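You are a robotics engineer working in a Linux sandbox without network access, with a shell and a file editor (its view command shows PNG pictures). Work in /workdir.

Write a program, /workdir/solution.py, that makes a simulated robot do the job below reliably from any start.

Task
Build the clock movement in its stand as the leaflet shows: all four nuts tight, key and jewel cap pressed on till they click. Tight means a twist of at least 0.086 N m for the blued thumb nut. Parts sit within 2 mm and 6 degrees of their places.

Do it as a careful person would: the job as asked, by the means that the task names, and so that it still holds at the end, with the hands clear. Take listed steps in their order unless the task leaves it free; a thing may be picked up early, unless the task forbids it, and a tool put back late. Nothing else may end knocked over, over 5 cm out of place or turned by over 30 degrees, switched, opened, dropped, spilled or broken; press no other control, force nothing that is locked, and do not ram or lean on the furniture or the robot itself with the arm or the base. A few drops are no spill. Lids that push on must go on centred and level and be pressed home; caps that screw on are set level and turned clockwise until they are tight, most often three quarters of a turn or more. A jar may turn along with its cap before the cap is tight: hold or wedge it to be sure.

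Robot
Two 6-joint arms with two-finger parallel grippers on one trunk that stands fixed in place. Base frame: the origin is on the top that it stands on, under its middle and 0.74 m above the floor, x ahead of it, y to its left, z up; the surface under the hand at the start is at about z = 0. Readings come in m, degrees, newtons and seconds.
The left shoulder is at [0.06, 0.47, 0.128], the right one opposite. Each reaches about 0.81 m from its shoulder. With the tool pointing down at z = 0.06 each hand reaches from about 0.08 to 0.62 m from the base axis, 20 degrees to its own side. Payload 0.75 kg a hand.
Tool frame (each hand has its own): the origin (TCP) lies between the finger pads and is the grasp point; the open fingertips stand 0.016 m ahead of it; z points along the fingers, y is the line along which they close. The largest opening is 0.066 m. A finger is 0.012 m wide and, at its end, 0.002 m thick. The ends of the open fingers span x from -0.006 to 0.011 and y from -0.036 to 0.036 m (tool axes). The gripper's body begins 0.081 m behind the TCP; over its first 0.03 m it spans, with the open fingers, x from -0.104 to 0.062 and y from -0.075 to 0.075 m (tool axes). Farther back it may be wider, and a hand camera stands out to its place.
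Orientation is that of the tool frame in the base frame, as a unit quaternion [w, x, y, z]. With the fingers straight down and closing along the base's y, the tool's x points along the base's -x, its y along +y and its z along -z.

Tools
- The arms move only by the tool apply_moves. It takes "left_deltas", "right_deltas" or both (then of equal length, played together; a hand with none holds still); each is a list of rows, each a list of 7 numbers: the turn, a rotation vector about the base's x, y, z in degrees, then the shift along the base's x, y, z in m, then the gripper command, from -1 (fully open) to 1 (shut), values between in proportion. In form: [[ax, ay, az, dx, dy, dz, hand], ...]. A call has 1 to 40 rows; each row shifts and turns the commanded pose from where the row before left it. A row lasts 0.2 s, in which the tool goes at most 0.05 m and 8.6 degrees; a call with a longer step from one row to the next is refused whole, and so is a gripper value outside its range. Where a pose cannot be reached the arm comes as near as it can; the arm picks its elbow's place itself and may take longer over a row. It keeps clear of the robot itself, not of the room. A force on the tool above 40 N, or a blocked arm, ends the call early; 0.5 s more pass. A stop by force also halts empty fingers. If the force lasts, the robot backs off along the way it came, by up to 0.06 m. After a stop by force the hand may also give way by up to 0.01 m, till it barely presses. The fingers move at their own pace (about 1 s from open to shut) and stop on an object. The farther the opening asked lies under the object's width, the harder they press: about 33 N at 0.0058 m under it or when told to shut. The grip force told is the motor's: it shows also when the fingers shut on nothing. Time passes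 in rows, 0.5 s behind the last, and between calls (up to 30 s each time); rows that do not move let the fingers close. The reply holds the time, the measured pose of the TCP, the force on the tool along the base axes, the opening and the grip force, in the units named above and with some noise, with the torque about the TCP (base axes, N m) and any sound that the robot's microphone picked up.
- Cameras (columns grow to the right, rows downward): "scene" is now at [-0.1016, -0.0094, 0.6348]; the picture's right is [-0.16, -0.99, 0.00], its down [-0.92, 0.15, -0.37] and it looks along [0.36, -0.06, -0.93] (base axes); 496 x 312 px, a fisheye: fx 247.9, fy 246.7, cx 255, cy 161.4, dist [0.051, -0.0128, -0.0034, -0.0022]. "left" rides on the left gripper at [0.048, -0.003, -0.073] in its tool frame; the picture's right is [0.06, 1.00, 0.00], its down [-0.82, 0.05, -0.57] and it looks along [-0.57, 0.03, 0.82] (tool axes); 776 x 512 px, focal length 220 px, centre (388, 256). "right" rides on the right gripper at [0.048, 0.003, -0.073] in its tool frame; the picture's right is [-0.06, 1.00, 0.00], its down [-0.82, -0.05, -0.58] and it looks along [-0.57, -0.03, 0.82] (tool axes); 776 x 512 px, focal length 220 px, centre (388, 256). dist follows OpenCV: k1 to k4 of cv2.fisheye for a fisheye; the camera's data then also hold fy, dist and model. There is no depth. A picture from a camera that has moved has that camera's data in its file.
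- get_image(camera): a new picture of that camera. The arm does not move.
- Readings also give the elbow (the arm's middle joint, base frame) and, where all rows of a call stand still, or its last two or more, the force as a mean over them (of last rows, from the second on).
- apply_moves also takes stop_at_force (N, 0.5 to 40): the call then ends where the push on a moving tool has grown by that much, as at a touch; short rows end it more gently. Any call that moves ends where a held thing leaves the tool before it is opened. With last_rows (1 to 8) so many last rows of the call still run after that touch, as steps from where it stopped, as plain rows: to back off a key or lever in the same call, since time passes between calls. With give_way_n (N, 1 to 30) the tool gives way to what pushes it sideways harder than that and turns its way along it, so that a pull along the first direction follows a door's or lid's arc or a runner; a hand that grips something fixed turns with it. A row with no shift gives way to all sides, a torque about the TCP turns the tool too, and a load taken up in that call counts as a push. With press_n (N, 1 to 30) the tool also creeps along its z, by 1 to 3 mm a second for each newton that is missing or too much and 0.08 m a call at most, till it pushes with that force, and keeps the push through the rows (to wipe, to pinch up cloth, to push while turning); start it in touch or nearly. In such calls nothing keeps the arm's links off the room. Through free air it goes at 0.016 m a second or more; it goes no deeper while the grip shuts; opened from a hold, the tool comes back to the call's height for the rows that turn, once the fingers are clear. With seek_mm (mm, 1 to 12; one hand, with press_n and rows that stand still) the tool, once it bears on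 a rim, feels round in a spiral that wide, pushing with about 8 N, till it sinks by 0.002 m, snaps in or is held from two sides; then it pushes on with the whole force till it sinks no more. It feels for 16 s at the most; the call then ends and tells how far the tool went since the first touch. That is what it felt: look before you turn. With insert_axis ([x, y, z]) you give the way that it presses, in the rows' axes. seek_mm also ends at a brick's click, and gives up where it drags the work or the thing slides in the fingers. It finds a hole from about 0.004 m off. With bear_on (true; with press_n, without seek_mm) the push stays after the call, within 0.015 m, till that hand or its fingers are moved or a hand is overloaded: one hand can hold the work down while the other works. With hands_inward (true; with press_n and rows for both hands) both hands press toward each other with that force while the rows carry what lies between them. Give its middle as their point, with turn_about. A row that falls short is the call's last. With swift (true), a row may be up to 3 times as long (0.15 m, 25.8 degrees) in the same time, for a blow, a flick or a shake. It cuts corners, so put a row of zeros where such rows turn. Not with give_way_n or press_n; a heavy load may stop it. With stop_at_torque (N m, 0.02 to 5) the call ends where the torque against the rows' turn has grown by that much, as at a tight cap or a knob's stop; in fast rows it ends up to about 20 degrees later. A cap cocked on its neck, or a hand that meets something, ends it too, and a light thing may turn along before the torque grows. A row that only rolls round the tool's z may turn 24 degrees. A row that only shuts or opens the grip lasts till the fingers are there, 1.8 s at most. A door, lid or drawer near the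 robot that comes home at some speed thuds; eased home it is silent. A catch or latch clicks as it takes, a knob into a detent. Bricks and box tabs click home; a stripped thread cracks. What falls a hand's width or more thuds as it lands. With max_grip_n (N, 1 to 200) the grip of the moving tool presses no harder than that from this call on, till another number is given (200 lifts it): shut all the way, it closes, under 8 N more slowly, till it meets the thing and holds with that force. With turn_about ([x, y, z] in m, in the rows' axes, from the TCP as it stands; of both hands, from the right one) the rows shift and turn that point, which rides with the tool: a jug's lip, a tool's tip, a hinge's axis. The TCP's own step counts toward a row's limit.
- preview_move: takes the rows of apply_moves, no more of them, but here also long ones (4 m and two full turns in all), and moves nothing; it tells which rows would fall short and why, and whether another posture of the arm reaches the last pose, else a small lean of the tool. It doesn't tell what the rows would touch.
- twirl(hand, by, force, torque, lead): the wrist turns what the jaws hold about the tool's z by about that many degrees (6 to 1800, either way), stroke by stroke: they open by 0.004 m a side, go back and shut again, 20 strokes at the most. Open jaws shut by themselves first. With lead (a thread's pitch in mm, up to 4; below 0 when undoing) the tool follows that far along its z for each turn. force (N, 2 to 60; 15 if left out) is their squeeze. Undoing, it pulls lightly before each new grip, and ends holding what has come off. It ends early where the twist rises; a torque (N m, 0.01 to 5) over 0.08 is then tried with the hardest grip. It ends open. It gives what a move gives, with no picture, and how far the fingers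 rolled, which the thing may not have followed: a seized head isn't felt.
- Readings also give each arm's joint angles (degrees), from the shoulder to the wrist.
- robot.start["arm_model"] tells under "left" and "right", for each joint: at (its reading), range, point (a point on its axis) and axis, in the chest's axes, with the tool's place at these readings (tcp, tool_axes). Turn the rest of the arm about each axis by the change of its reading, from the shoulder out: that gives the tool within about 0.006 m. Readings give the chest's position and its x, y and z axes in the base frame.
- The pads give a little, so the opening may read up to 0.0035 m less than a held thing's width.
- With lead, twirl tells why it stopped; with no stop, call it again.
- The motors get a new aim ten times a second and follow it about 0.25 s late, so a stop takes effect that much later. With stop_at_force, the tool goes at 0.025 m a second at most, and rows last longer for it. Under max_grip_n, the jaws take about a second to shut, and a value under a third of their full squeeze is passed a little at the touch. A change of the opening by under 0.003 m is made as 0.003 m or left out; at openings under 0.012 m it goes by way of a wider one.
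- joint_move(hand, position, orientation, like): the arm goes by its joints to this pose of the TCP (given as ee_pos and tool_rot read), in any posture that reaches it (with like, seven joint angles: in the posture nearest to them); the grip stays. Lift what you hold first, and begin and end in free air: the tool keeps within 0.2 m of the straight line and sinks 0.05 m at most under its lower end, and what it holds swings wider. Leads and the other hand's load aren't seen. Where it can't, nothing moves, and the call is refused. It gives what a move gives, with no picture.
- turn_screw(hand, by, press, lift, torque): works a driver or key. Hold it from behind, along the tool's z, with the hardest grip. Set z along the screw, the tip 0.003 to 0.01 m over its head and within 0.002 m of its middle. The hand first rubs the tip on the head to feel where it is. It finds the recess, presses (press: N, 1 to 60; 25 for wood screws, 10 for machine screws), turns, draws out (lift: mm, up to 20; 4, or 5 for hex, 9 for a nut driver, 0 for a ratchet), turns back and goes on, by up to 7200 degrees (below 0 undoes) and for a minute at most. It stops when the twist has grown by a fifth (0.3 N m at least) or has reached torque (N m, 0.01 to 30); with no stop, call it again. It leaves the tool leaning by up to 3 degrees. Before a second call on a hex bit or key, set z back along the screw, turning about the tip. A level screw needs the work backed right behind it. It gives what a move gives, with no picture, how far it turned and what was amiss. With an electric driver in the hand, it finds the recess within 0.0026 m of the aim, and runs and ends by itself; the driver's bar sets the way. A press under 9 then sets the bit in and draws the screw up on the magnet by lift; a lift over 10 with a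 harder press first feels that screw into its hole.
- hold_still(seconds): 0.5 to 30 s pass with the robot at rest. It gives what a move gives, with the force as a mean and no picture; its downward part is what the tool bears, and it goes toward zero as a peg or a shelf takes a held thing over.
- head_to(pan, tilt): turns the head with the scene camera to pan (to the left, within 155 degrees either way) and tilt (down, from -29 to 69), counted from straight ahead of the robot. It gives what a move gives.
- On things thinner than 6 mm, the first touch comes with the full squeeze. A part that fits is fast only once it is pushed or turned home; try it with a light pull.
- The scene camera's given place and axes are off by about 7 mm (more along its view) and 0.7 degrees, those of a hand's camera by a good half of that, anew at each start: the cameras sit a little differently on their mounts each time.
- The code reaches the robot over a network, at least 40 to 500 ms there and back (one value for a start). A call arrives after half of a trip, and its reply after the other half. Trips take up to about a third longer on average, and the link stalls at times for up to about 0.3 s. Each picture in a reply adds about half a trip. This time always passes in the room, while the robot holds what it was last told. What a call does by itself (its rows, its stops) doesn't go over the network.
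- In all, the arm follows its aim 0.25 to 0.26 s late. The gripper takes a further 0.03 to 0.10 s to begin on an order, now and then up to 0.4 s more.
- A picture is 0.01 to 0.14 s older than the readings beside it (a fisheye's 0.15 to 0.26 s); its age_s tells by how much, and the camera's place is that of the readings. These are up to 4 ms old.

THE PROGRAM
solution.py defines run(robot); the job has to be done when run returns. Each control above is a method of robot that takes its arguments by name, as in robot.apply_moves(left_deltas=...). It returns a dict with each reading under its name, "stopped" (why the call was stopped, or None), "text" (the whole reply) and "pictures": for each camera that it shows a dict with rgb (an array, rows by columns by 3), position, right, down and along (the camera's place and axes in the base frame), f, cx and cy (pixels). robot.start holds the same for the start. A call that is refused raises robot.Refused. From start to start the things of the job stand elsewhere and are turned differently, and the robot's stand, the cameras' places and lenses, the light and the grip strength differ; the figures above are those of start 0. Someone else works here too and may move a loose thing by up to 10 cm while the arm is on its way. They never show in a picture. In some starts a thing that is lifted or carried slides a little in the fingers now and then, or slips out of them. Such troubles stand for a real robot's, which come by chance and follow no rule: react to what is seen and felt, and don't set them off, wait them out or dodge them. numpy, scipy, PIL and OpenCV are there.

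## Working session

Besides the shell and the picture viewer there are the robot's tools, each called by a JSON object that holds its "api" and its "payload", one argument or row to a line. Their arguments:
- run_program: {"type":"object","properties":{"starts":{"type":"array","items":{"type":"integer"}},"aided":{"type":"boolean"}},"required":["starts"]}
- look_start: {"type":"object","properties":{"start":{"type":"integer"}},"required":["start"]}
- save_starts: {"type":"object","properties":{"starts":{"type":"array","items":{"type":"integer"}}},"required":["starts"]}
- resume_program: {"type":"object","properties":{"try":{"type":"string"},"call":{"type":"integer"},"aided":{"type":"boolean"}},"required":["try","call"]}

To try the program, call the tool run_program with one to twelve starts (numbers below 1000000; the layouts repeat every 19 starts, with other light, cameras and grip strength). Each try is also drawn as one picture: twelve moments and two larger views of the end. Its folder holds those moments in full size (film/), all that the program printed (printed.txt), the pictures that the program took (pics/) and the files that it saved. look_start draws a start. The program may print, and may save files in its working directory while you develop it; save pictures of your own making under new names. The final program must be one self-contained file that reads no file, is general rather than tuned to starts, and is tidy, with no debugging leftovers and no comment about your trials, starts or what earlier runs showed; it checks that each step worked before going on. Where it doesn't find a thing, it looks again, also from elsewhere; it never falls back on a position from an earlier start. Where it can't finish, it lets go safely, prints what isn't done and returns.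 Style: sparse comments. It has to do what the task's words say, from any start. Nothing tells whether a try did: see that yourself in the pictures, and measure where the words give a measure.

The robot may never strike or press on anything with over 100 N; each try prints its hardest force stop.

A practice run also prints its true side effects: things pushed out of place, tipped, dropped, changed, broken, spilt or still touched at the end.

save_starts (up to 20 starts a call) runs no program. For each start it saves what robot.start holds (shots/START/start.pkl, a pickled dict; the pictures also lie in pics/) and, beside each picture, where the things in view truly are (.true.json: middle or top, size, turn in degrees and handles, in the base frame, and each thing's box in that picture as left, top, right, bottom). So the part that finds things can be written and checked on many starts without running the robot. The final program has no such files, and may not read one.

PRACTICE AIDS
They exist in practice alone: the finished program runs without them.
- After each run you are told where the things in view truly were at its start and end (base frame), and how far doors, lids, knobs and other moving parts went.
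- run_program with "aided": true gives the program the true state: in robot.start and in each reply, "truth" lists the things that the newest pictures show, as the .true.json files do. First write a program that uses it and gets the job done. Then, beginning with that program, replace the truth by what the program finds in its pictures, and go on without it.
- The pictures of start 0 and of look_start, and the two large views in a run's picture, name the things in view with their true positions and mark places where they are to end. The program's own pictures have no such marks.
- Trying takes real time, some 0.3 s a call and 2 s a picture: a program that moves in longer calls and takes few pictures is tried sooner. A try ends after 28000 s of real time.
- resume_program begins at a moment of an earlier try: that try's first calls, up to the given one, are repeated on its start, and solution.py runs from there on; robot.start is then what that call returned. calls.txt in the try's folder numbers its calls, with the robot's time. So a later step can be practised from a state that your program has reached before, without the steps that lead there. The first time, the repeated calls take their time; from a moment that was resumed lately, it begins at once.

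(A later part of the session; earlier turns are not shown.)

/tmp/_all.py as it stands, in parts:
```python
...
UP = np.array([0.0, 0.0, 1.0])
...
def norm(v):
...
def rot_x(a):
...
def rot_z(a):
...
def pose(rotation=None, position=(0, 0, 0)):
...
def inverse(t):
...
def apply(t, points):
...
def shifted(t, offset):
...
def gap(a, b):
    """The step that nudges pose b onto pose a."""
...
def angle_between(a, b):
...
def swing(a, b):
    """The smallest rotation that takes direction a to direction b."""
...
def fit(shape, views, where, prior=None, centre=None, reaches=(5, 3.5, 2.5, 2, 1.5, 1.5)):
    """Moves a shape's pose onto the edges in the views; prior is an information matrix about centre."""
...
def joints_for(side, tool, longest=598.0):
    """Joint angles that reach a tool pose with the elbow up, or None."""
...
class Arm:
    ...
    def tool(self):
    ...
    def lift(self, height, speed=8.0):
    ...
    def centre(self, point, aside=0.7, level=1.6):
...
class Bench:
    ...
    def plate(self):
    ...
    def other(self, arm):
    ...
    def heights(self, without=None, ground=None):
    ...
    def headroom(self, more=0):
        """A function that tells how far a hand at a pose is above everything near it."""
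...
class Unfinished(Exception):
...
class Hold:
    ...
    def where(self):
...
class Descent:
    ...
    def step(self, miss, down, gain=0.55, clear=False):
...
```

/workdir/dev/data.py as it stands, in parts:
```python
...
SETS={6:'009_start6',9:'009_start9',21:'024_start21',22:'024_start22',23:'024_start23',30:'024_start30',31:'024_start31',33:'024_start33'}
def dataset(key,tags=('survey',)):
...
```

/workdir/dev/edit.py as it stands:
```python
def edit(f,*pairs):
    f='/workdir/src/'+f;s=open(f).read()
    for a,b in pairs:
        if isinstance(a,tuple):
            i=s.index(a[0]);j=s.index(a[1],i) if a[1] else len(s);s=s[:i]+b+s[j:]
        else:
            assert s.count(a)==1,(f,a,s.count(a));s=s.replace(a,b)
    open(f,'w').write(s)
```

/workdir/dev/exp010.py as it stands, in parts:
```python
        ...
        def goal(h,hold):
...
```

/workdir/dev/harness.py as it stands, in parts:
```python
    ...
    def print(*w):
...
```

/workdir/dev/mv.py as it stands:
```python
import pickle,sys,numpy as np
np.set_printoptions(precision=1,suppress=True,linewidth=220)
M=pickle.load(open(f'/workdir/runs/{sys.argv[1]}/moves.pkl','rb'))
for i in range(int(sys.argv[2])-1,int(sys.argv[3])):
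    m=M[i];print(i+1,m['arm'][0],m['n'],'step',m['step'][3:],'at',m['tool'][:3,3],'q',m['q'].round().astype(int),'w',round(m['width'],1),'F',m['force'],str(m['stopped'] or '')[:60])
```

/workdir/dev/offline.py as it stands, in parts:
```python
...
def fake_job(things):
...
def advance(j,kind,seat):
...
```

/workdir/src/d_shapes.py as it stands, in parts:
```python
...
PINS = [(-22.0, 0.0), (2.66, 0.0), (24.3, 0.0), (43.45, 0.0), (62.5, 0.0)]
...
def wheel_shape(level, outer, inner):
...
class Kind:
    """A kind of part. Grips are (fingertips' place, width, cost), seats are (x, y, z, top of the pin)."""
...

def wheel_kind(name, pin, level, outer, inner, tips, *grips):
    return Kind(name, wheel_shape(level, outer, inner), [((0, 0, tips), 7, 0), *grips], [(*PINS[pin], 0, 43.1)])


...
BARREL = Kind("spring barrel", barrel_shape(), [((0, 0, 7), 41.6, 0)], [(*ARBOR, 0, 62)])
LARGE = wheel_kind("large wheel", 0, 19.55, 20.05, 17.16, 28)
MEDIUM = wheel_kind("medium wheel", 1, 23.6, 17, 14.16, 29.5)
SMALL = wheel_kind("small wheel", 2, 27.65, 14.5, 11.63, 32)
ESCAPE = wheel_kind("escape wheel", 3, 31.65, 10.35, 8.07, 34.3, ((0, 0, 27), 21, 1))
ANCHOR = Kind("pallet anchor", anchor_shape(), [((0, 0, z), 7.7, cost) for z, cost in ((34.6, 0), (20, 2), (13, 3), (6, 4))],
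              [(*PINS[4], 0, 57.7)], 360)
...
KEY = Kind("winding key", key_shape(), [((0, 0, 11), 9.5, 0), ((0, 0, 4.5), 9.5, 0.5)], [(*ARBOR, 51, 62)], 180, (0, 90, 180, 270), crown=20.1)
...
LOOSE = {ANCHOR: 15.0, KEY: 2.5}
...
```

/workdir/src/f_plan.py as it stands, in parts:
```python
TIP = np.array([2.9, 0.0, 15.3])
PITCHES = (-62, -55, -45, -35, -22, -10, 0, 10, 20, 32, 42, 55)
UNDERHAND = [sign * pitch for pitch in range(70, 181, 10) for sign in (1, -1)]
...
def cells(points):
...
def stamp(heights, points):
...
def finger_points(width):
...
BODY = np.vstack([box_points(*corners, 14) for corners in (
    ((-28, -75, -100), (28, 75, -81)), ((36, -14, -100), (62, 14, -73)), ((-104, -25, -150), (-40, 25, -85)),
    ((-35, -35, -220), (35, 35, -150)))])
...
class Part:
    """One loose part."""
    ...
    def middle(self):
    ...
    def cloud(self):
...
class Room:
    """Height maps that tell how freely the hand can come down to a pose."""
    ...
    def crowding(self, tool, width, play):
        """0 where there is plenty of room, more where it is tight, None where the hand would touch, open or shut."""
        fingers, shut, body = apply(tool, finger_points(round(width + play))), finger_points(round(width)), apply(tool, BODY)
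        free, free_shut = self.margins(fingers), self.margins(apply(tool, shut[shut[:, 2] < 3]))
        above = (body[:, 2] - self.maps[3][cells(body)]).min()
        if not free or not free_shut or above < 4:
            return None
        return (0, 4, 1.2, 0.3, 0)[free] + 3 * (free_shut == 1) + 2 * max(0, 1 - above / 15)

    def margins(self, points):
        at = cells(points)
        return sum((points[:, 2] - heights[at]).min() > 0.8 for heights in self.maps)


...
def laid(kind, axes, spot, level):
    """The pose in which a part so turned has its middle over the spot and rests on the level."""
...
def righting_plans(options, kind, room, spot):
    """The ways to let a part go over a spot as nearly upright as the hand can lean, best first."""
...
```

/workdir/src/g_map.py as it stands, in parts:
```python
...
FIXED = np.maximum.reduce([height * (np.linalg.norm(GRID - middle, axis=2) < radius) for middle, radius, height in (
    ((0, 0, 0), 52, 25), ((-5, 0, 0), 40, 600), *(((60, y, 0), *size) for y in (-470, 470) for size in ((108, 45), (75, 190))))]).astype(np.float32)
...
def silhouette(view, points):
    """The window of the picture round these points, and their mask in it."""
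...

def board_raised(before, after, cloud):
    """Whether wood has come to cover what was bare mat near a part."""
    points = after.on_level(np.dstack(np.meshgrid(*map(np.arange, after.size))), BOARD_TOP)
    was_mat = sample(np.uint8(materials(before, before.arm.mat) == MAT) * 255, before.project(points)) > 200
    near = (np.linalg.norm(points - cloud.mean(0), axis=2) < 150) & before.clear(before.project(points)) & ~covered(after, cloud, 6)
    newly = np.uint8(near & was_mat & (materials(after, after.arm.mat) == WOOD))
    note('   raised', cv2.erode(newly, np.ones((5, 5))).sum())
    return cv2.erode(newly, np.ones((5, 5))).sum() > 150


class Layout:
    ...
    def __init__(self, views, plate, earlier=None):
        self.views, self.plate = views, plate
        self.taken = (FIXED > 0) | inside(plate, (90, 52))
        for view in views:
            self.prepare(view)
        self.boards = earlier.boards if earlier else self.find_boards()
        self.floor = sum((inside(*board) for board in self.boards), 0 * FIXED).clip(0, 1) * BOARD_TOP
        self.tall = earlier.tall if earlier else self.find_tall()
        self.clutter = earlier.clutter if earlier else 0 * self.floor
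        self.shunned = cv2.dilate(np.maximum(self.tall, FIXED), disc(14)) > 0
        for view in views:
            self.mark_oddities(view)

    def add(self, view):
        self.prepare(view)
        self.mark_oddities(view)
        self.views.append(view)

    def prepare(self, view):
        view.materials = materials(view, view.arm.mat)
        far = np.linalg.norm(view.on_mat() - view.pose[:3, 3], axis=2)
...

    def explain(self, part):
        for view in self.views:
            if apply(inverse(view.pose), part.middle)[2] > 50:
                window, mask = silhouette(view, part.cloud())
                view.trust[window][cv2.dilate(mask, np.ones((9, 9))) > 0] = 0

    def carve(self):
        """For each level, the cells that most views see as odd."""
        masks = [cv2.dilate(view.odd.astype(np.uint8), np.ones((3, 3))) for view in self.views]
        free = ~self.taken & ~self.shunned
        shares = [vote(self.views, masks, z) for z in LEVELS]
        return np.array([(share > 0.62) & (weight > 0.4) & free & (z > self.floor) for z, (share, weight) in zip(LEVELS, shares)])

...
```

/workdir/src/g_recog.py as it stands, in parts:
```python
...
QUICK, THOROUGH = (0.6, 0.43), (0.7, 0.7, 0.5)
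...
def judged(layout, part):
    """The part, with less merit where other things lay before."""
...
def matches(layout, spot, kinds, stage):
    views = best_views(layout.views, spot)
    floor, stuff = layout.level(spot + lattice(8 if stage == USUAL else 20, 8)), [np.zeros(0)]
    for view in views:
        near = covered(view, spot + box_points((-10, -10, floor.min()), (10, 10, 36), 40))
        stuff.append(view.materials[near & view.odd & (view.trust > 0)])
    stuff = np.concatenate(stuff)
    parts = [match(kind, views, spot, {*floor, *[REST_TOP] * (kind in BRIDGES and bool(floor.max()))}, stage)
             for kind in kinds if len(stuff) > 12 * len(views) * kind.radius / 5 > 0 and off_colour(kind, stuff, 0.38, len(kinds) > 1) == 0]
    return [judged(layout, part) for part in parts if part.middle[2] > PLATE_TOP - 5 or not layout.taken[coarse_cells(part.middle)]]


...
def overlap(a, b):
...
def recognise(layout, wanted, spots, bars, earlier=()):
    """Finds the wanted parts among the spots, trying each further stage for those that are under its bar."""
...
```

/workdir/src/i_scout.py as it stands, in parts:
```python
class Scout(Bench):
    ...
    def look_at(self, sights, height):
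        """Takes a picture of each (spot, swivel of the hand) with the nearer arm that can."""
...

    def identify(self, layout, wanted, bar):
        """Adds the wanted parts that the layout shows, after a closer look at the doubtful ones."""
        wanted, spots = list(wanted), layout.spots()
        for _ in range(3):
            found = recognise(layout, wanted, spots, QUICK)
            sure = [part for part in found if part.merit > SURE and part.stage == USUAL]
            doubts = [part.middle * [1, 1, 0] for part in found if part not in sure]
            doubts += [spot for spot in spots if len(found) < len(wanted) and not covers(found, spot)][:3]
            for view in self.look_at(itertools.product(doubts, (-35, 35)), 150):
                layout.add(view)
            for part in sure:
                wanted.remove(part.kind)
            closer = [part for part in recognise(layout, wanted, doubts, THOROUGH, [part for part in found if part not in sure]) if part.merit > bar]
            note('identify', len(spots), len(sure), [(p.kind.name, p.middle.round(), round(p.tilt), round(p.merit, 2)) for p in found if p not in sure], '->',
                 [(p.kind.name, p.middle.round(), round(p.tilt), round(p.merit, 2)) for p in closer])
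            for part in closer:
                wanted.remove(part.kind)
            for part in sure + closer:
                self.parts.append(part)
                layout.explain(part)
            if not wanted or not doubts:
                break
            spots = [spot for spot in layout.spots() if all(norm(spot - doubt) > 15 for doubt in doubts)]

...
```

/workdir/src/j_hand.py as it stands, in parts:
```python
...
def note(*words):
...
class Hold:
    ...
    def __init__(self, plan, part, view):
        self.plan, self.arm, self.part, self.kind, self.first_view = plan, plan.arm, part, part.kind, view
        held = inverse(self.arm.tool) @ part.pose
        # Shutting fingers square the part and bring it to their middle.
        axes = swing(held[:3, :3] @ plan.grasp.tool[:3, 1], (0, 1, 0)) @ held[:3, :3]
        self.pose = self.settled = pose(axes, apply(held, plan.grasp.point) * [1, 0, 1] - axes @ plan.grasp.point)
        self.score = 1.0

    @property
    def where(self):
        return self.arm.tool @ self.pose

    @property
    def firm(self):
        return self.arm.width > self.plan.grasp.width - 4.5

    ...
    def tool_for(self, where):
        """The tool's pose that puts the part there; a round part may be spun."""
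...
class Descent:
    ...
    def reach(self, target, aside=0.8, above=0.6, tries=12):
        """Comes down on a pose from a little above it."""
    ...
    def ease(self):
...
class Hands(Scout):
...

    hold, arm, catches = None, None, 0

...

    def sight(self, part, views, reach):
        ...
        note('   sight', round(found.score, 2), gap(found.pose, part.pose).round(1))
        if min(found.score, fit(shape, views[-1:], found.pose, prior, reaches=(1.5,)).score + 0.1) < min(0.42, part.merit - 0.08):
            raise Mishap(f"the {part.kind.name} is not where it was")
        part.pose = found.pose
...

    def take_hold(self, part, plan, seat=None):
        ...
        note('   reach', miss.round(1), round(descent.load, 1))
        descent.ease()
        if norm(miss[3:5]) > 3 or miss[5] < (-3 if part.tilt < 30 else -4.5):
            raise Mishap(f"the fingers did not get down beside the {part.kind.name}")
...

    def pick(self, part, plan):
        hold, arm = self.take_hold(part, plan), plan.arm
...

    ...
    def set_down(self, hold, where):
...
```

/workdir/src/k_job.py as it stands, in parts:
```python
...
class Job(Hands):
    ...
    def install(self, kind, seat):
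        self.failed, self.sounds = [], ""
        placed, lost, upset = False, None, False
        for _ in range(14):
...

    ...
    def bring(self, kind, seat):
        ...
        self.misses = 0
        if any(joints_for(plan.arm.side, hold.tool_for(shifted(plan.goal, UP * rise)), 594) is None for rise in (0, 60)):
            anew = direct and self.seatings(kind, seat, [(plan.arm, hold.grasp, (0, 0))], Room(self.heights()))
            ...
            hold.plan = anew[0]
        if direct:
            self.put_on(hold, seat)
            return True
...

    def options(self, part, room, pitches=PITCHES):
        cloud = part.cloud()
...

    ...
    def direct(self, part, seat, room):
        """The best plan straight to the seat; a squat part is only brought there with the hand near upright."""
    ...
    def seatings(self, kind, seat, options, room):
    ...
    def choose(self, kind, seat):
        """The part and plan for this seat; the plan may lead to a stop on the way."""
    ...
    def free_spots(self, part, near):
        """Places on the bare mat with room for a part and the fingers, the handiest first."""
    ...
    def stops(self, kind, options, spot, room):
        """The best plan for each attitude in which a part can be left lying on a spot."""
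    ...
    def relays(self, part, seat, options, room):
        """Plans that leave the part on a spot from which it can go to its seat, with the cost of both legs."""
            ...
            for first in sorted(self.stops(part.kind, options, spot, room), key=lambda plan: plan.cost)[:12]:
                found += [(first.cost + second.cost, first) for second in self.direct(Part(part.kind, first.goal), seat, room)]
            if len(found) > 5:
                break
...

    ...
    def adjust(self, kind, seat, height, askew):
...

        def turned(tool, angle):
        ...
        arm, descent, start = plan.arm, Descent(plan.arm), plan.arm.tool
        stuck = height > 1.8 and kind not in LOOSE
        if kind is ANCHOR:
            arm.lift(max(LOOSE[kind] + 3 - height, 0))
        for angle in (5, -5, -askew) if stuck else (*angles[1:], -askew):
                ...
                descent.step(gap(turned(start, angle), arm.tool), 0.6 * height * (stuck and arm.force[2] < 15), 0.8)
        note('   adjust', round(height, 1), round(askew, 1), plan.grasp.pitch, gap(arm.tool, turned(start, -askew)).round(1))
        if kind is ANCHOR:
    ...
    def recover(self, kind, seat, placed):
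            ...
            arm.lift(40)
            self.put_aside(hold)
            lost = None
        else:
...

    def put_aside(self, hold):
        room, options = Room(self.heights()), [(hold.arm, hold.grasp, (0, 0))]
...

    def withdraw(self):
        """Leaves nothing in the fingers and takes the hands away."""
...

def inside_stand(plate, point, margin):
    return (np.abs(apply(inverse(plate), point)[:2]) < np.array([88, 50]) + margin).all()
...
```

```bash
cd /workdir/dev; python - <<'E'
from edit import edit
edit('f_plan.py',("PITCHES = (-62,","PITCHES = (-68, -62,"))
edit('d_shapes.py',("""def wheel_kind(name, pin, level, outer, inner, tips, *grips):
    return Kind(name, wheel_shape(level, outer, inner), [((0, 0, tips), 7, 0), *grips], [(*PINS[pin], 0, 43.1)])
""","""def wheel_kind(name, pin, level, outer, inner, *grips):
    return Kind(name, wheel_shape(level, outer, inner), list(grips), [(*PINS[pin], 0, 43.1)])
"""),("20.05, 17.16, 28)","20.05, 17.16, ((0, 0, 28), 7, 0))"),("14.16, 29.5)","14.16, ((0, 0, 29.5), 7, 0))"),("11.63, 32)","11.63, ((0, 0, 32), 7, 0))"),
("8.07, 34.3, ((0, 0, 27), 21, 1))","8.07, ((0, 0, 27), 21, 0), ((0, 0, 34.3), 7, 3))"))
edit('g_map.py',("self.views, self.plate = views, plate\n","self.views, self.plate, self.known = views, plate, []\n"),
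("""        self.views.append(view)
""","""        self.views.append(view)
        for part in self.known:
            leave_out(part, view)
"""),
(("    def explain(self, part):","    def carve(self):"),"""    def explain(self, part):
        self.known.append(part)
        for view in self.views:
            leave_out(part, view)

"""),
("def board_raised(",'''def leave_out(part, view):
    if apply(inverse(view.pose), part.middle)[2] > 50:
        window, mask = silhouette(view, part.cloud())
        view.trust[window][cv2.dilate(mask, np.ones((9, 9))) > 0] = 0


def board_raised('''))
edit('g_recog.py',("""    return [judged(layout, part) for part in parts if part.middle[2]""","""    parts = [part for part in parts if not any(other.kind is part.kind and overlap(part, other) for other in layout.known)]
    return [judged(layout, part) for part in parts if part.middle[2]"""))
edit('i_scout.py',(("            for view in self.look_at(itertools.product(doubts","            if not wanted or not doubts"),"""            self.accept(sure, layout, wanted)
            for view in self.look_at(itertools.product(doubts, (-35, 35)), 150):
                layout.add(view)
            closer = [part for part in recognise(layout, wanted, doubts, THOROUGH, [part for part in found if part not in sure]) if part.merit > bar]
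            note('identify', len(spots), len(sure), [(p.kind.name, p.middle.round(), round(p.tilt), round(p.merit, 2)) for p in found if p not in sure], '->',
                 [(p.kind.name, p.middle.round(), round(p.tilt), round(p.merit, 2)) for p in closer])
            self.accept(closer, layout, wanted)
"""),
("    def identify(self","""    def accept(self, parts, layout, wanted):
        for part in parts:
            wanted.remove(part.kind)
            self.parts.append(part)
            layout.explain(part)

    def identify(self"""))
edit('j_hand.py',
("hold, arm, catches = None, None, 0","hold, arm, catches, doubts = None, None, 0, 0"),
("""        if min(found.score, fit(shape, views[-1:], found.pose, prior, reaches=(1.5,)).score + 0.1) < min(0.42, part.merit - 0.08):
""","""        bar = max(min(0.42, part.merit - 0.08) - 0.1 * (part.tilt > 30) - 0.06 * self.doubts, 0.2)
        if min(found.score, fit(shape, views[-1:], found.pose, prior, reaches=(1.5,)).score + 0.1) < bar:
            self.doubts += 1
"""),
("""        descent.ease()
        if norm(miss[3:5]) > 3""","""        if descent.load > 6 and miss[5] < -1:
            self.mark_obstacle(arm.tool, plan.opening)
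        descent.ease()
        if norm(miss[3:5]) > 3"""),
("""    def pick(self, part, plan):""",'''    def mark_obstacle(self, tool, opening):
        """Notes that something stands under one of the fingertips, so that the next grip goes elsewhere."""
        fingers = finger_points(round(opening))
        stamp(self.ground, apply(tool, fingers[fingers[:, 2] > 11]) + UP)

    def pick(self, part, plan):'''),
("""    @property
    def grasp(self):""","""    @property
    def swivel(self):
        return angle_between(self.pose[:3, 2], self.plan.grasp.tool[2, :3])

    @property
    def grasp(self):"""))
edit('k_job.py',
("""        self.failed, self.sounds = [], ""
""","""        self.failed, self.sounds, self.doubts = [], "", 0
"""),
(("        if any(joints_for(plan.arm.side, hold.tool_for","        if direct:\n            self.put_on"),"""        if not self.still_fits(hold):
            anew = direct and self.seatings(kind, seat, [(plan.arm, hold.grasp, (0, 0))], Room(self.heights()))
            if not anew:
                self.put_aside(hold, seat)
                return False
            hold.plan = anew[0]
"""),
("""    def options(self, part, room""",'''    def still_fits(self, hold):
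        """Whether the plan's end can be reached with the part as it has come to sit in the fingers."""
        low, high = (hold.tool_for(shifted(hold.plan.goal, UP * rise)) for rise in (2, 60))
        if any(joints_for(hold.arm.side, tool, 594) is None for tool in (low, high)):
            return False
        return hold.swivel < 5 or Room(self.heights()).headroom(low) > 3

    def options(self, part, room'''),
("""        if kind is ANCHOR:
            arm.lift(max(LOOSE[kind] + 3 - height, 0))""","""        if kind in LOOSE:
            arm.lift(max(LOOSE[kind] + 3 - height, 0))"""),
("""        if kind is ANCHOR:
            descent.reach(shifted(turned(start, -askew), UP * (3 - height)), 1.5, 1.5)""","""        if kind in LOOSE:
            descent.reach(shifted(turned(start, -askew), UP * (3.5 - height)), 1.5, 1.5)"""),
("self.put_aside(hold)\n            lost","self.put_aside(hold, seat)\n            lost"),
(("    def put_aside(self, hold):","    def withdraw"),'''    def put_aside(self, hold, seat=None):
        """Sets a held part down, if possible where it can be taken well for this seat."""
        room, options = Room(self.heights()), [(hold.arm, hold.grasp, (0, 0))]
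        ways = self.relays(hold.part, seat, options, room) if seat else []
        for spot in self.free_spots(hold.part, hold.arm.tool[:3, 3]):
            ways = ways or [(plan.cost, plan) for plan in list(self.stops(hold.kind, options, spot, room)) or righting_plans(options, hold.kind, room, spot)]
        if not ways:
            raise Unfinished("there is no free place")
        hold.plan = min(ways, key=lambda way: way[0])[1]
        self.set_down(hold, hold.plan.goal)

'''))
edit('f_plan.py',("""        fingers, shut, body = apply(tool, finger_points(round(width + play))), finger_points(round(width)), apply(tool, BODY)
""","""        fingers, shut = apply(tool, finger_points(round(width + play))), finger_points(round(width))
"""),("""        above = (body[:, 2] - self.maps[3][cells(body)]).min()
""","""        above = self.headroom(tool)
"""),("""    def margins(self, points):""","""    def headroom(self, tool):
        body = apply(tool, BODY)
        return (body[:, 2] - self.maps[3][cells(body)]).min()

    def margins(self, points):"""))
E
cat > /tmp/k1.py <<'E'
import sys;sys.path.insert(0,'/workdir/dev')
from offline import *
from data import SETS
import time
for n in list(SETS)[::2][:8]:
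    j=fake_job(dataset(n)[1]);j.layout.tall=0*FIXED
    for kind,seat in j.todo[:-1]: advance(j,kind,seat)
    j.parts=[];kind,seat=j.todo[-1];out=[]
    room=Room(j.heights())
    spot=j.free_spots(Part(KEY,np.eye(4)),np.array([j.plate[0,3]-60,0,0]))[0]
    for tilt in (90,105):
        row=[]
        for yaw in range(0,360,30):
            p=Part(KEY,laid(KEY,rot_z(yaw)@rot_x(tilt),spot,0));d=j.direct(p,seat,room)
            row.append(f'{d[0].cost:.0f}/{d[0].grasp.pitch}' if d else '-')
        print(n,spot,tilt,' '.join(row),flush=True)
E
timeout 550 python -u /tmp/k1.py
```

```text
6 [150.   0.   0.] 90 8/-62 - 7/-62 - 7/-62 7/-62 8/-62 8/-62 - - - 8/-62
6 [150.   0.   0.] 105 - - - - - - - 10/-62 - - - 10/-62
21 [150.   0.   0.] 90 8/-62 - 7/-62 - 7/-62 7/-62 8/-62 8/-62 - - - 8/-62
21 [150.   0.   0.] 105 - - - - - - - 10/-62 - - - 10/-62
23 [150. -10.   0.] 90 8/-62 7/-62 7/-62 7/-62 7/-62 7/-62 8/-62 8/-62 - - - 8/-62
23 [150. -10.   0.] 105 - - - 8/-62 - 8/-62 - 9/-62 - - - 10/-62
31 [100. -85.   0.] 90 13/-62 12/-62 11/-62 - 11/-62 12/-62 - - - - - 12/-62
31 [100. -85.   0.] 105 - 13/-62 - - - - - - - - - 14/-62
```

```bash
cd /workdir/dev; python - <<'E'
from edit import edit
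edit('f_plan.py',("PITCHES = (-68, -62,","PITCHES = (-62,"))
edit('k_job.py',("""                found += [(first.cost + second.cost, first) for second in self.direct(Part(part.kind, first.goal), seat, room)]
""","""                for second in self.direct(Part(part.kind, first.goal), seat, room):
                    risky = part.kind is KEY and first.goal[2, 2] < 0.5 and not self.direct(tipped(KEY, first.goal, spot), seat, room)
                    found.append((first.cost + second.cost + 6 * risky, first))
"""),
("def inside_stand(",'''def tipped(kind, where, spot):
    """A lying part that has rocked over onto its top end."""
    return Part(kind, laid(kind, swing(where[:3, 2], where[:3, 2] - 0.27 * UP) @ where[:3, :3], spot, 0))


def inside_stand('''))
E
cat > /tmp/k2.py <<'E'
import sys;sys.path.insert(0,'/workdir/dev')
from offline import *
from data import SETS
import time
for n in list(SETS)[::3][:5]:
    j=fake_job(dataset(n)[1]);j.layout.tall=0*FIXED
    for kind,seat in j.todo[:-1]: advance(j,kind,seat)
    j.parts=[];kind,seat=j.todo[-1];j.failed=[]
    spot=j.free_spots(Part(KEY,np.eye(4)),np.array([j.plate[0,3]-60,0,0]))[0]
    for yaw in (120,270):
        p=Part(KEY,laid(KEY,rot_z(yaw)@rot_x(105),spot,0));j.parts=[p];t=time.time()
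        part,plan,direct=j.choose(kind,seat)
        print(n,yaw,direct,plan.grasp.pitch,round(plan.cost,1),plan.goal[:3,3].round(),plan.goal[:3,2].round(1),'then',[round(x.cost,1) for x in j.direct(tipped(KEY,plan.goal,plan.goal[:3,3]),seat,Room(j.heights(p)))] if not direct else '',round(time.time()-t),'s',flush=True)
E
timeout 550 python -u /tmp/k2.py
```

```text
6 120 False -80 9.8 [161. -16.   5.] [-0.5  0.9  0. ] then [np.float64(8.5)] 1 s
6 270 False -90 10.1 [161.  16.   5.] [-0.5 -0.9  0. ] then [np.float64(8.6)] 1 s
22 120 False -80 9.8 [161. -16.   5.] [-0.5  0.9  0. ] then [np.float64(8.5)] 1 s
22 270 False -90 10.1 [161.  16.   5.] [-0.5 -0.9  0. ] then [np.float64(8.6)] 1 s
31 120 False -80 10.1 [111. -69.   5.] [-0.5 -0.9  0. ] then [np.float64(14.3)] 1 s
31 270 False -90 10.2 [111. -69.   5.] [-0.5 -0.9  0. ] then [np.float64(14.3)] 1 s
```

```bash
cd /workdir; for r in 125 117 119; do awk '/pallet anchor at/{p=1} /pillar at/{p=0} p' runs/041_start$r/notes.txt | grep -E 'anchor at|inspect|adjust|square' | cut -c1-130; done; cd dev; timeout 500 python -u smoke.py 2 2>&1 | tail -4
```

```text
[552s 89p 363m] pallet anchor at [129. 259.  20.] tilt 0 left 105 20 cost 1.5 direct
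[595s 95p 400m]    inspect 0.64 0.64 [ -0.9   0.6 -78.9   0.1   0.    1.4] [0.64 0.63 0.63 0.62 0.36 0.31]
[637s 97p 448m]    adjust 1.4 -78.9 10 [ 0.  -0.   0.   0.7 -0.  23.8]
[650s 98p 458m]    inspect 0.62 0.64 [-0.1  0.2  1.8  0.1  0.1  0.9] [0.62 0.62 0.61 0.58 0.33 0.33]
[656s 100p 462m]    inspect 0.65 0.69 [ 0.6  0.4  2.4 -0.  -0.1 -0.4] [0.65]
[500s 89p 338m] pallet anchor at [457. 323.  22.] tilt 0 left 255 20 cost 2.0 direct
[545s 95p 393m]    inspect 0.67 0.64 [ -0.   -1.  167.9   0.1  -0.2   0.9] [0.67 0.67 0.64 0.42 0.4  0.39]
[592s 97p 451m]    adjust 0.9 167.9 10 [-0.1  0.1  0.1 -0.2  0.1 34. ]
[603s 98p 462m]    inspect 0.66 0.67 [-0.1 -0.1  4.2  0.1  0.1 -0.5] [0.66 0.65 0.65 0.61 0.47 0.41]
[607s 100p 465m]    inspect 0.64 0.7 [-0.4  0.3  4.1 -0.  -0.  -0.6] [0.64]
[614s 100p 478m]    square 4.1 0.0 [ 0.   0.1  0.4 -0.2  0.   0.1] [ 0.   0.1  0.3 -0.  -0.2  0.5] 30.200000000000003
[619s 102p 484m]    inspect 0.63 0.71 [ 0.4  0.1 -1.8  0.  -0.  -0.8] [0.63]
[974s 194p 711m] pallet anchor at [466. 265.  18.] tilt 1 left 90 32 cost 2.2 direct
[1018s 200p 760m]    inspect 0.5 0.67 [ -0.4   0.1 -73.5   0.   -0.1   2.4] [0.5  0.5  0.5  0.34 0.26 0.25]
[1057s 202p 823m]    adjust 2.4 -73.5 10 [-0.1  0.1  0.   0.3  0.5 24. ]
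[1067s 203p 832m]    inspect 0.66 0.63 [-0.2  0.2  4.5 -0.1  0.1  1.1] [0.66 0.66 0.65 0.32 0.3  0.3 ]
[1071s 205p 836m]    inspect 0.59 0.68 [ 0.   0.4  7.4 -0.1 -0.1 -0.4] [0.59]
[1077s 205p 850m]    square 7.4 0.0 [ 0.2  0.1 -0.2 -0.3  0.3  1.6] [ 0.1 -0.  -0.2  0.6 -0.3  1.7] 29.6
[1081s 207p 856m]    inspect 0.62 0.7 [ 0.8  0.3  0.2 -0.1 -0.  -0.7] [0.62]
Trying again: the thumb nut was caught on a peg.
Trying again: the ratchet wheel is not in the fingers.
Trying again: the winding key is not in the fingers.
done 947 []
```

```bash
cd /workdir; python dev/mv.py 041_start117 414 456 | cut -c1-130; sed -n 60,190p src/c_arm.py
```

```text
414 r 1 step [0.2 0.  4.5] at [289.7 -64.1  78. ] q [  56   28   80   12   77 -113] w 15.4 F [ 1.2  0.9 -6.7] 
415 r 2 step [ 0.1  0.7 -1.3] at [289.9 -63.   79.1] q [  56   28   80   12   77 -113] w 15.4 F [ 6.4  8.6 -2.5] 
416 r 2 step [ 0.   0.1 -2. ] at [290.8 -62.3  79. ] q [  56   28   80   12   77 -113] w 15.4 F [ 6.2  9.  -0.9] 
417 r 2 step [-0.5 -0.3 -2. ] at [290.4 -62.2  77.5] q [  56   28   80   12   76 -114] w 15.4 F [ 7.3 12.1 -0.9] 
418 r 2 step [-0.3 -0.4 -1. ] at [290.1 -62.4  76.8] q [  56   28   80   12   76 -114] w 15.4 F [ 8.7 11.2 -0.6] 
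419 r 1 step [0. 0. 0.] at [290.3 -62.8  76.7] q [  56   28   80   12   76 -114] w 6.6 F [ 5.8  9.  -0.4] 
420 r 3 step [-0.1  0.1 17.2] at [289.4 -63.8  87.6] q [  56   27   79   12   78 -113] w 6.6 F [ 2.2  3.3 -7.5] 
421 r 1 step [0.9 1.1 6.3] at [289.5 -63.4  93.6] q [  56   27   78   12   79 -113] w 6.6 F [ 0.7  1.2 -6.7] 
422 r 4 step [0.7 0.6 0. ] at [290.3 -62.6  95.5] q [  56   26   80   12   77 -104] w 6.6 F [ 7.4 10.5 -0.6] 
423 r 2 step [-0.  -0.1  0. ] at [290.3 -62.7  95.7] q [  55   25   80   13   76 -102] w 6.6 F [ 5.7  7.5 -2.4] 
424 r 4 step [ 0. -0.  0.] at [290.2 -62.7  95.8] q [ 55  24  83  13  73 -93] w 6.6 F [ 6.9 10.8 -0.6] 
425 r 2 step [0.1 0.  0. ] at [290.3 -62.5  96. ] q [ 55  24  83  12  73 -90] w 6.6 F [ 7.2  9.2 -0.9] 
426 r 4 step [ 0.1 -0.2  0. ] at [290.4 -62.5  96.1] q [ 56  23  84  12  71 -80] w 6.6 F [ 7.9  9.4 -0.2] 
427 r 2 step [ 0.  -0.1  0. ] at [290.4 -62.5  96.2] q [ 56  23  85  12  70 -79] w 6.6 F [ 7.5  9.8 -1. ] 
428 r 4 step [ 0.1 -0.2  0. ] at [290.6 -62.5  96.2] q [ 56  22  86  12  68 -69] w 6.6 F [ 6.7  9.2 -1.1] 
429 r 2 step [-0.1 -0.2  0. ] at [290.6 -62.5  96.4] q [ 56  22  87  12  68 -66] w 6.6 F [ 7.6 10.  -0.5] 
430 r 4 step [-0.  -0.2  0. ] at [290.3 -62.5  96.8] q [ 56  20  88  11  66 -56] w 6.6 F [ 6.7  9.6 -1.6] 
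431 r 2 step [ 0.2 -0.1  0. ] at [290.4 -62.5  97. ] q [ 56  20  88  10  66 -54] w 6.6 F [ 1.2  3.4 -4.5] 
432 r 4 step [ 0.2 -0.2  0. ] at [290.7 -62.4  97.2] q [ 57  20  89   9  64 -43] w 6.6 F [ 7.4 10.3 -1. ] 
433 r 2 step [-0.1 -0.2  0. ] at [290.5 -62.5  97.7] q [ 57  20  89   9  64 -41] w 6.6 F [ 4.7  7.9 -1.8] 
434 r 4 step [ 0.1 -0.2  0. ] at [290.5 -62.6  98.1] q [ 58  19  90   7  62 -29] w 6.6 F [ 7.5 10.8 -1.5] 
435 r 2 step [ 0.1 -0.1  0. ] at [290.5 -62.5  98.2] q [ 58  19  91   7  62 -27] w 6.6 F [ 6.9 10.  -0.4] 
436 r 4 step [ 0.1 -0.3  0. ] at [290.5 -62.5  99.5] q [ 59  18  91   5  62 -15] w 6.6 F [ 5.4  7.4 -1.5] 
437 r 2 step [ 0.1 -0.3  0. ] at [290.6 -62.6  99.8] q [ 58  18  91   5  62 -14] w 6.6 F [ 3.4  5.9 -3. ] 
438 r 4 step [ 0.1 -0.2  0. ] at [291.  -62.7  99.9] q [59 18 91  3 61 -2] w 6.6 F [ 6.2 11.2 -0.6] 
439 r 2 step [-0.2 -0.1  0. ] at [290.8 -62.6 100.1] q [60 18 91  2 61  1] w 6.6 F [ 4.9  7.6 -2.8] 
440 r 4 step [-0.1 -0.3  0. ] at [290.5 -63.  100.9] q [60 18 91  0 62 12] w 6.6 F [ 0.8  0.7 -6. ] 
441 r 2 step [0.2 0.1 0. ] at [290.4 -63.  102.2] q [60 18 91  0 62 14] w 6.6 F [-0.6 -3.  -4.9] 
442 r 4 step [ 0.2 -0.   0. ] at [290.7 -63.1 105.7] q [61 18 90 -2 63 26] w 6.6 F [-3.7 -6.4 -3.6] 
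443 r 2 step [0.  0.1 0. ] at [290.9 -63.1 108.3] q [61 18 90 -2 64 28] w 6.6 F [-4.6 -9.2 -2.6] 
444 r 4 step [-0.1  0.   0. ] at [290.9 -62.6 109.5] q [62 19 88 -4 66 39] w 6.6 F [ -4.7 -11.1  -1.9] 
445 r 2 step [-0.2 -0.3  0. ] at [290.6 -62.9 109.6] q [62 19 88 -4 66 41] w 6.6 F [-5.2 -9.2 -2.9] 
446 r 4 step [ 0.1 -0.1  0. ] at [290.7 -62.4 109.5] q [62 20 87 -5 68 52] w 6.6 F [-2.9 -5.4  1.3] 
447 r 2 step [ 0.  -0.6  0. ] at [290.8 -62.8 110.4] q [62 20 86 -6 68 54] w 6.6 F [-4.7 -9.2 -1.8] 
448 r 4 step [-0.1 -0.3  0. ] at [291.  -62.7 110.5] q [63 21 85 -6 70 65] w 6.6 F [-0.1  1.1  2.8] 
449 r 2 step [-0.3 -0.4  0. ] at [290.9 -63.3 110.6] q [63 21 85 -6 71 67] w 6.6 F [-5.  -9.8 -1.8] 
450 r 2 step [-0.2  0.1  0. ] at [290.5 -63.  110.7] q [63 21 84 -6 71 67] w 6.6 F [-4.9 -9.5 -2. ] 
451 r 2 step [ 0.1 -0.1  0. ] at [290.5 -63.  110.7] q [63 21 84 -6 71 67] w 6.6 F [-1.5 -5.5  0.1] 
452 r 5 step [ 0.1 -0.1 -6. ] at [291.  -62.7 106.6] q [63 21 85 -6 71 67] w 6.6 F [0.9 1.1 4.2] 
453 r 5 step [-0.2 -0.3 -6. ] at [291.3 -62.7 102.2] q [63 22 86 -6 70 67] w 6.6 F [ 0.  -0.2  4.6] 
454 r 5 step [-0.4 -0.3 -6. ] at [291.2 -63.   95.4] q [63 22 86 -6 68 67] w 6.6 F [-0.7  0.   2.9] 
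455 r 5 step [-0.3 -0.1 -6. ] at [291.1 -63.   90.2] q [63 22 87 -6 68 67] w 6.6 F [ 0.4 -0.7  4. ] 
456 r 5 step [-0.3 -0.1 -6. ] at [291.  -63.   84.6] q [63 22 88 -7 67 68] w 6.6 F [1.  0.7 4.2] 
        self.take(robot.start)
        self.axis = -UP

    def take(self, reply):
        w, x, y, z = reply[self.name + "_tool_rot"]
        self.read = pose(Rotation.from_quat([x, y, z, w]).as_matrix(), np.array(reply[self.name + "_ee_pos"]) * 1000)
        self.q = np.delete(reply[self.name + "_joint angles"], 2).astype(float)
        self.width = reply[self.name + "_width"] * 1000
        self.force = np.array(reply[self.name + "_force"])
        self.torque = np.array(reply[self.name + "_torque"])
        self.stopped, self.text = reply.get("stopped"), reply.get("text", "")

    def correction(self, q):
        return forward(self.side, q + self.errors[:6]) @ inverse(forward(self.side, q))

    @property
    def mount_error(self):
        return pose(turn(self.errors[6:9]), self.errors[9:])

    @property
    def lens(self):
        return LENS[self.side] @ self.mount_error

    @property
    def tool(self):
        return self.correction(self.q) @ shifted(self.read, self.bias)

    def place(self, view):
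        view.pose = self.correction(view.q) @ view.read @ self.mount_error
        return view

    def as_read(self, target):
        q = joints_for(self.side, target, 605)
        return shifted(inverse(self.correction(self.q if q is None else q - self.errors[:6])) @ target, -self.bias)

    def call(self, control, **arguments):
        self.on_reply(getattr(self.robot, control)(**arguments))

    def rows(self, steps, **options):
        for first in range(0, len(steps), 40):
            rows = [[*map(float, s[:3]), *(float(v) / 1000 for v in s[3:]), self.grip] for s in steps[first:first + 40]]
            self.call("apply_moves", **{self.name + "_deltas": rows}, **options)
            for step in steps[first:first + 40]:
                self.axis = turn(step[:3]) @ self.axis
            if self.stopped or angle_between(self.axis, self.read[:3, 2]) > 6:
                self.axis = self.read[:3, 2]
            if self.stopped:
                return False
        return True

    def steps_through(self, targets, speed=30.0, turning=8.0):
        steps, last = [], self.read
        for target in map(self.as_read, targets):
            step = gap(target, last)
            n = int(max(norm(step[:3]) / turning, norm(step[3:]) / speed)) + 1
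            steps += [step / n] * n
            last = target
        return steps

    def line(self, *targets, speed=30.0, rest=0, **options):
        return self.rows(self.steps_through(targets, speed) + [np.zeros(6)] * rest, **options)

    def go(self, *targets, speed=30.0, within=7.0):
        """Follows the targets and makes up for the slack that the joints have on the way."""
        free = self.line(*targets, speed=speed)
        for _ in range(2):
            if free and norm(gap(targets[-1], self.tool)[3:]) > within:
                free = self.line(targets[-1], speed=min(speed, 10))
        return free and norm(gap(targets[-1], self.tool)[3:]) < 25

    def lift(self, height, speed=8.0):
        return self.go(self.raised(self.tool, self.tool[2, 3] + height), speed=speed, within=max(height / 3, 4))

    def arc(self, begin, end):
        """Poses along a joint-space path that sinks no lower than its lower end."""
        first, last = (joints_for(self.side, tool, 605) for tool in (begin, end))
        if last is None:
            return [end]
        first = self.q + self.errors[:6] if first is None else first
        n, floor = int(np.abs(last - first).max() / 4) + 1, min(begin[2, 3], end[2, 3])
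        path = [forward(self.side, first + (last - first) * (k + 1) / n) for k in range(n)]
        return [self.raised(tool, floor) for tool in path]

    def raised(self, tool, level):
        """The pose lifted to at least this level, leaning outward as far as the reach demands."""
        if tool[2, 3] >= level:
            return tool
        hinge = unit(np.cross(tool[:3, 3] - shoulder(self.side), UP))
        for lean in range(0, 45, 3):
            lifted = nudged(tool, np.r_[hinge * lean, 0, 0, level - tool[2, 3]])
            if joints_for(self.side, lifted, 588) is not None:
                return lifted
        return shifted(tool, UP * (level - tool[2, 3]))

    def roll(self, angle, pace=22.0, **options):
        """Turns about the commanded tool axis, so that only the last joint moves."""
        n = int(abs(angle) / pace) + 1
        return self.rows([np.r_[self.axis * angle / n, 0, 0, 0]] * n, **options)

    def true_axis(self, angles):
        """Rolls through these joint angles and learns the commanded axis from the tool's wobble."""
        seen = []
        for angle in angles:
            self.roll(self.side * (angle - self.q[5]))
            seen.append(self.read[:3, :3])
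        terms = np.vstack([np.c_[np.eye(2), axes[:2, :2]] for axes in seen])
        wobble = np.linalg.lstsq(terms, np.concatenate([axes[:2, 2] for axes in seen]), rcond=None)[0][2:]
        self.axis = unit(self.axis + seen[-1][:, :2] @ wobble)

    def centre(self, point, aside=0.7, level=1.6):
        for _ in range(10):
            miss = point - self.tool[:3, 3]
            if norm(miss[:2]) < aside and abs(miss[2]) < level:
                break
            self.rows([np.r_[0, 0, 0, miss * [0.6, 0.6, 0.9]], np.zeros(6)])

    def set_opening(self, width, **options):
        self.grip = float(np.clip(1 - width / 33, -1, 1))
        self.rows([np.zeros(6)], **options)

    def look(self):
        view = View(self.robot.get_image(camera=self.name)["pictures"][self.name])
        return self.adopt(view)

    def adopt(self, view):
        view.arm, view.q, view.width = self, self.q, self.width
        view.mask_fingers(self.lens, self.width)
        self.looks += 1
        told = (view.read @ inverse(LENS[self.side]))[:3, 3] - self.read[:3, 3]
        self.bias = self.bias + (told - self.bias) / min(self.looks, 4)
        return self.place(view)
```

```bash
cd /workdir/dev; python - <<'E'
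from edit import edit
edit('k_job.py',(("        stuck = height > 1.8 and kind not in LOOSE","        note('   adjust'"),"""        loose, stuck = kind in LOOSE, height > 1.8 and kind not in LOOSE
        aloft = shifted(start, UP * max(LOOSE[kind] + 3 - height, 0)) if loose else start
        if loose:
            arm.centre(aloft[:3, 3], 1.0, 1.0)
        for angle in (5, -5, -askew) if stuck else (*angles[1:], -askew):
            for _ in range(2):
                miss = gap(turned(aloft, angle), arm.tool)
                descent.step(miss, -0.8 * miss[5] if loose else 0.6 * height * (stuck and arm.force[2] < 15), 0.8)
"""),("""        if kind in LOOSE:
            descent.reach(shifted(turned(start""","""        if loose:
            descent.reach(shifted(turned(start"""))
E
timeout 500 python -u smoke.py 3 2>&1 | tail -3; cd ..; python dev/build.py loose; python -c "print([(n,n%19) for n in range(127,152)])"
```

```text
Trying again: the pillar is not in the fingers.
Trying again: the thumb nut is not in the fingers.
done 913 []
loose 2631 lines
[(127, 13), (128, 14), (129, 15), (130, 16), (131, 17), (132, 18), (133, 0), (134, 1), (135, 2), (136, 3), (137, 4), (138, 5), (139, 6), (140, 7), (141, 8), (142, 9), (143, 10), (144, 11), (145, 12), (146, 13), (147, 14), (148, 15), (149, 16), (150, 17), (151, 18)]
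```

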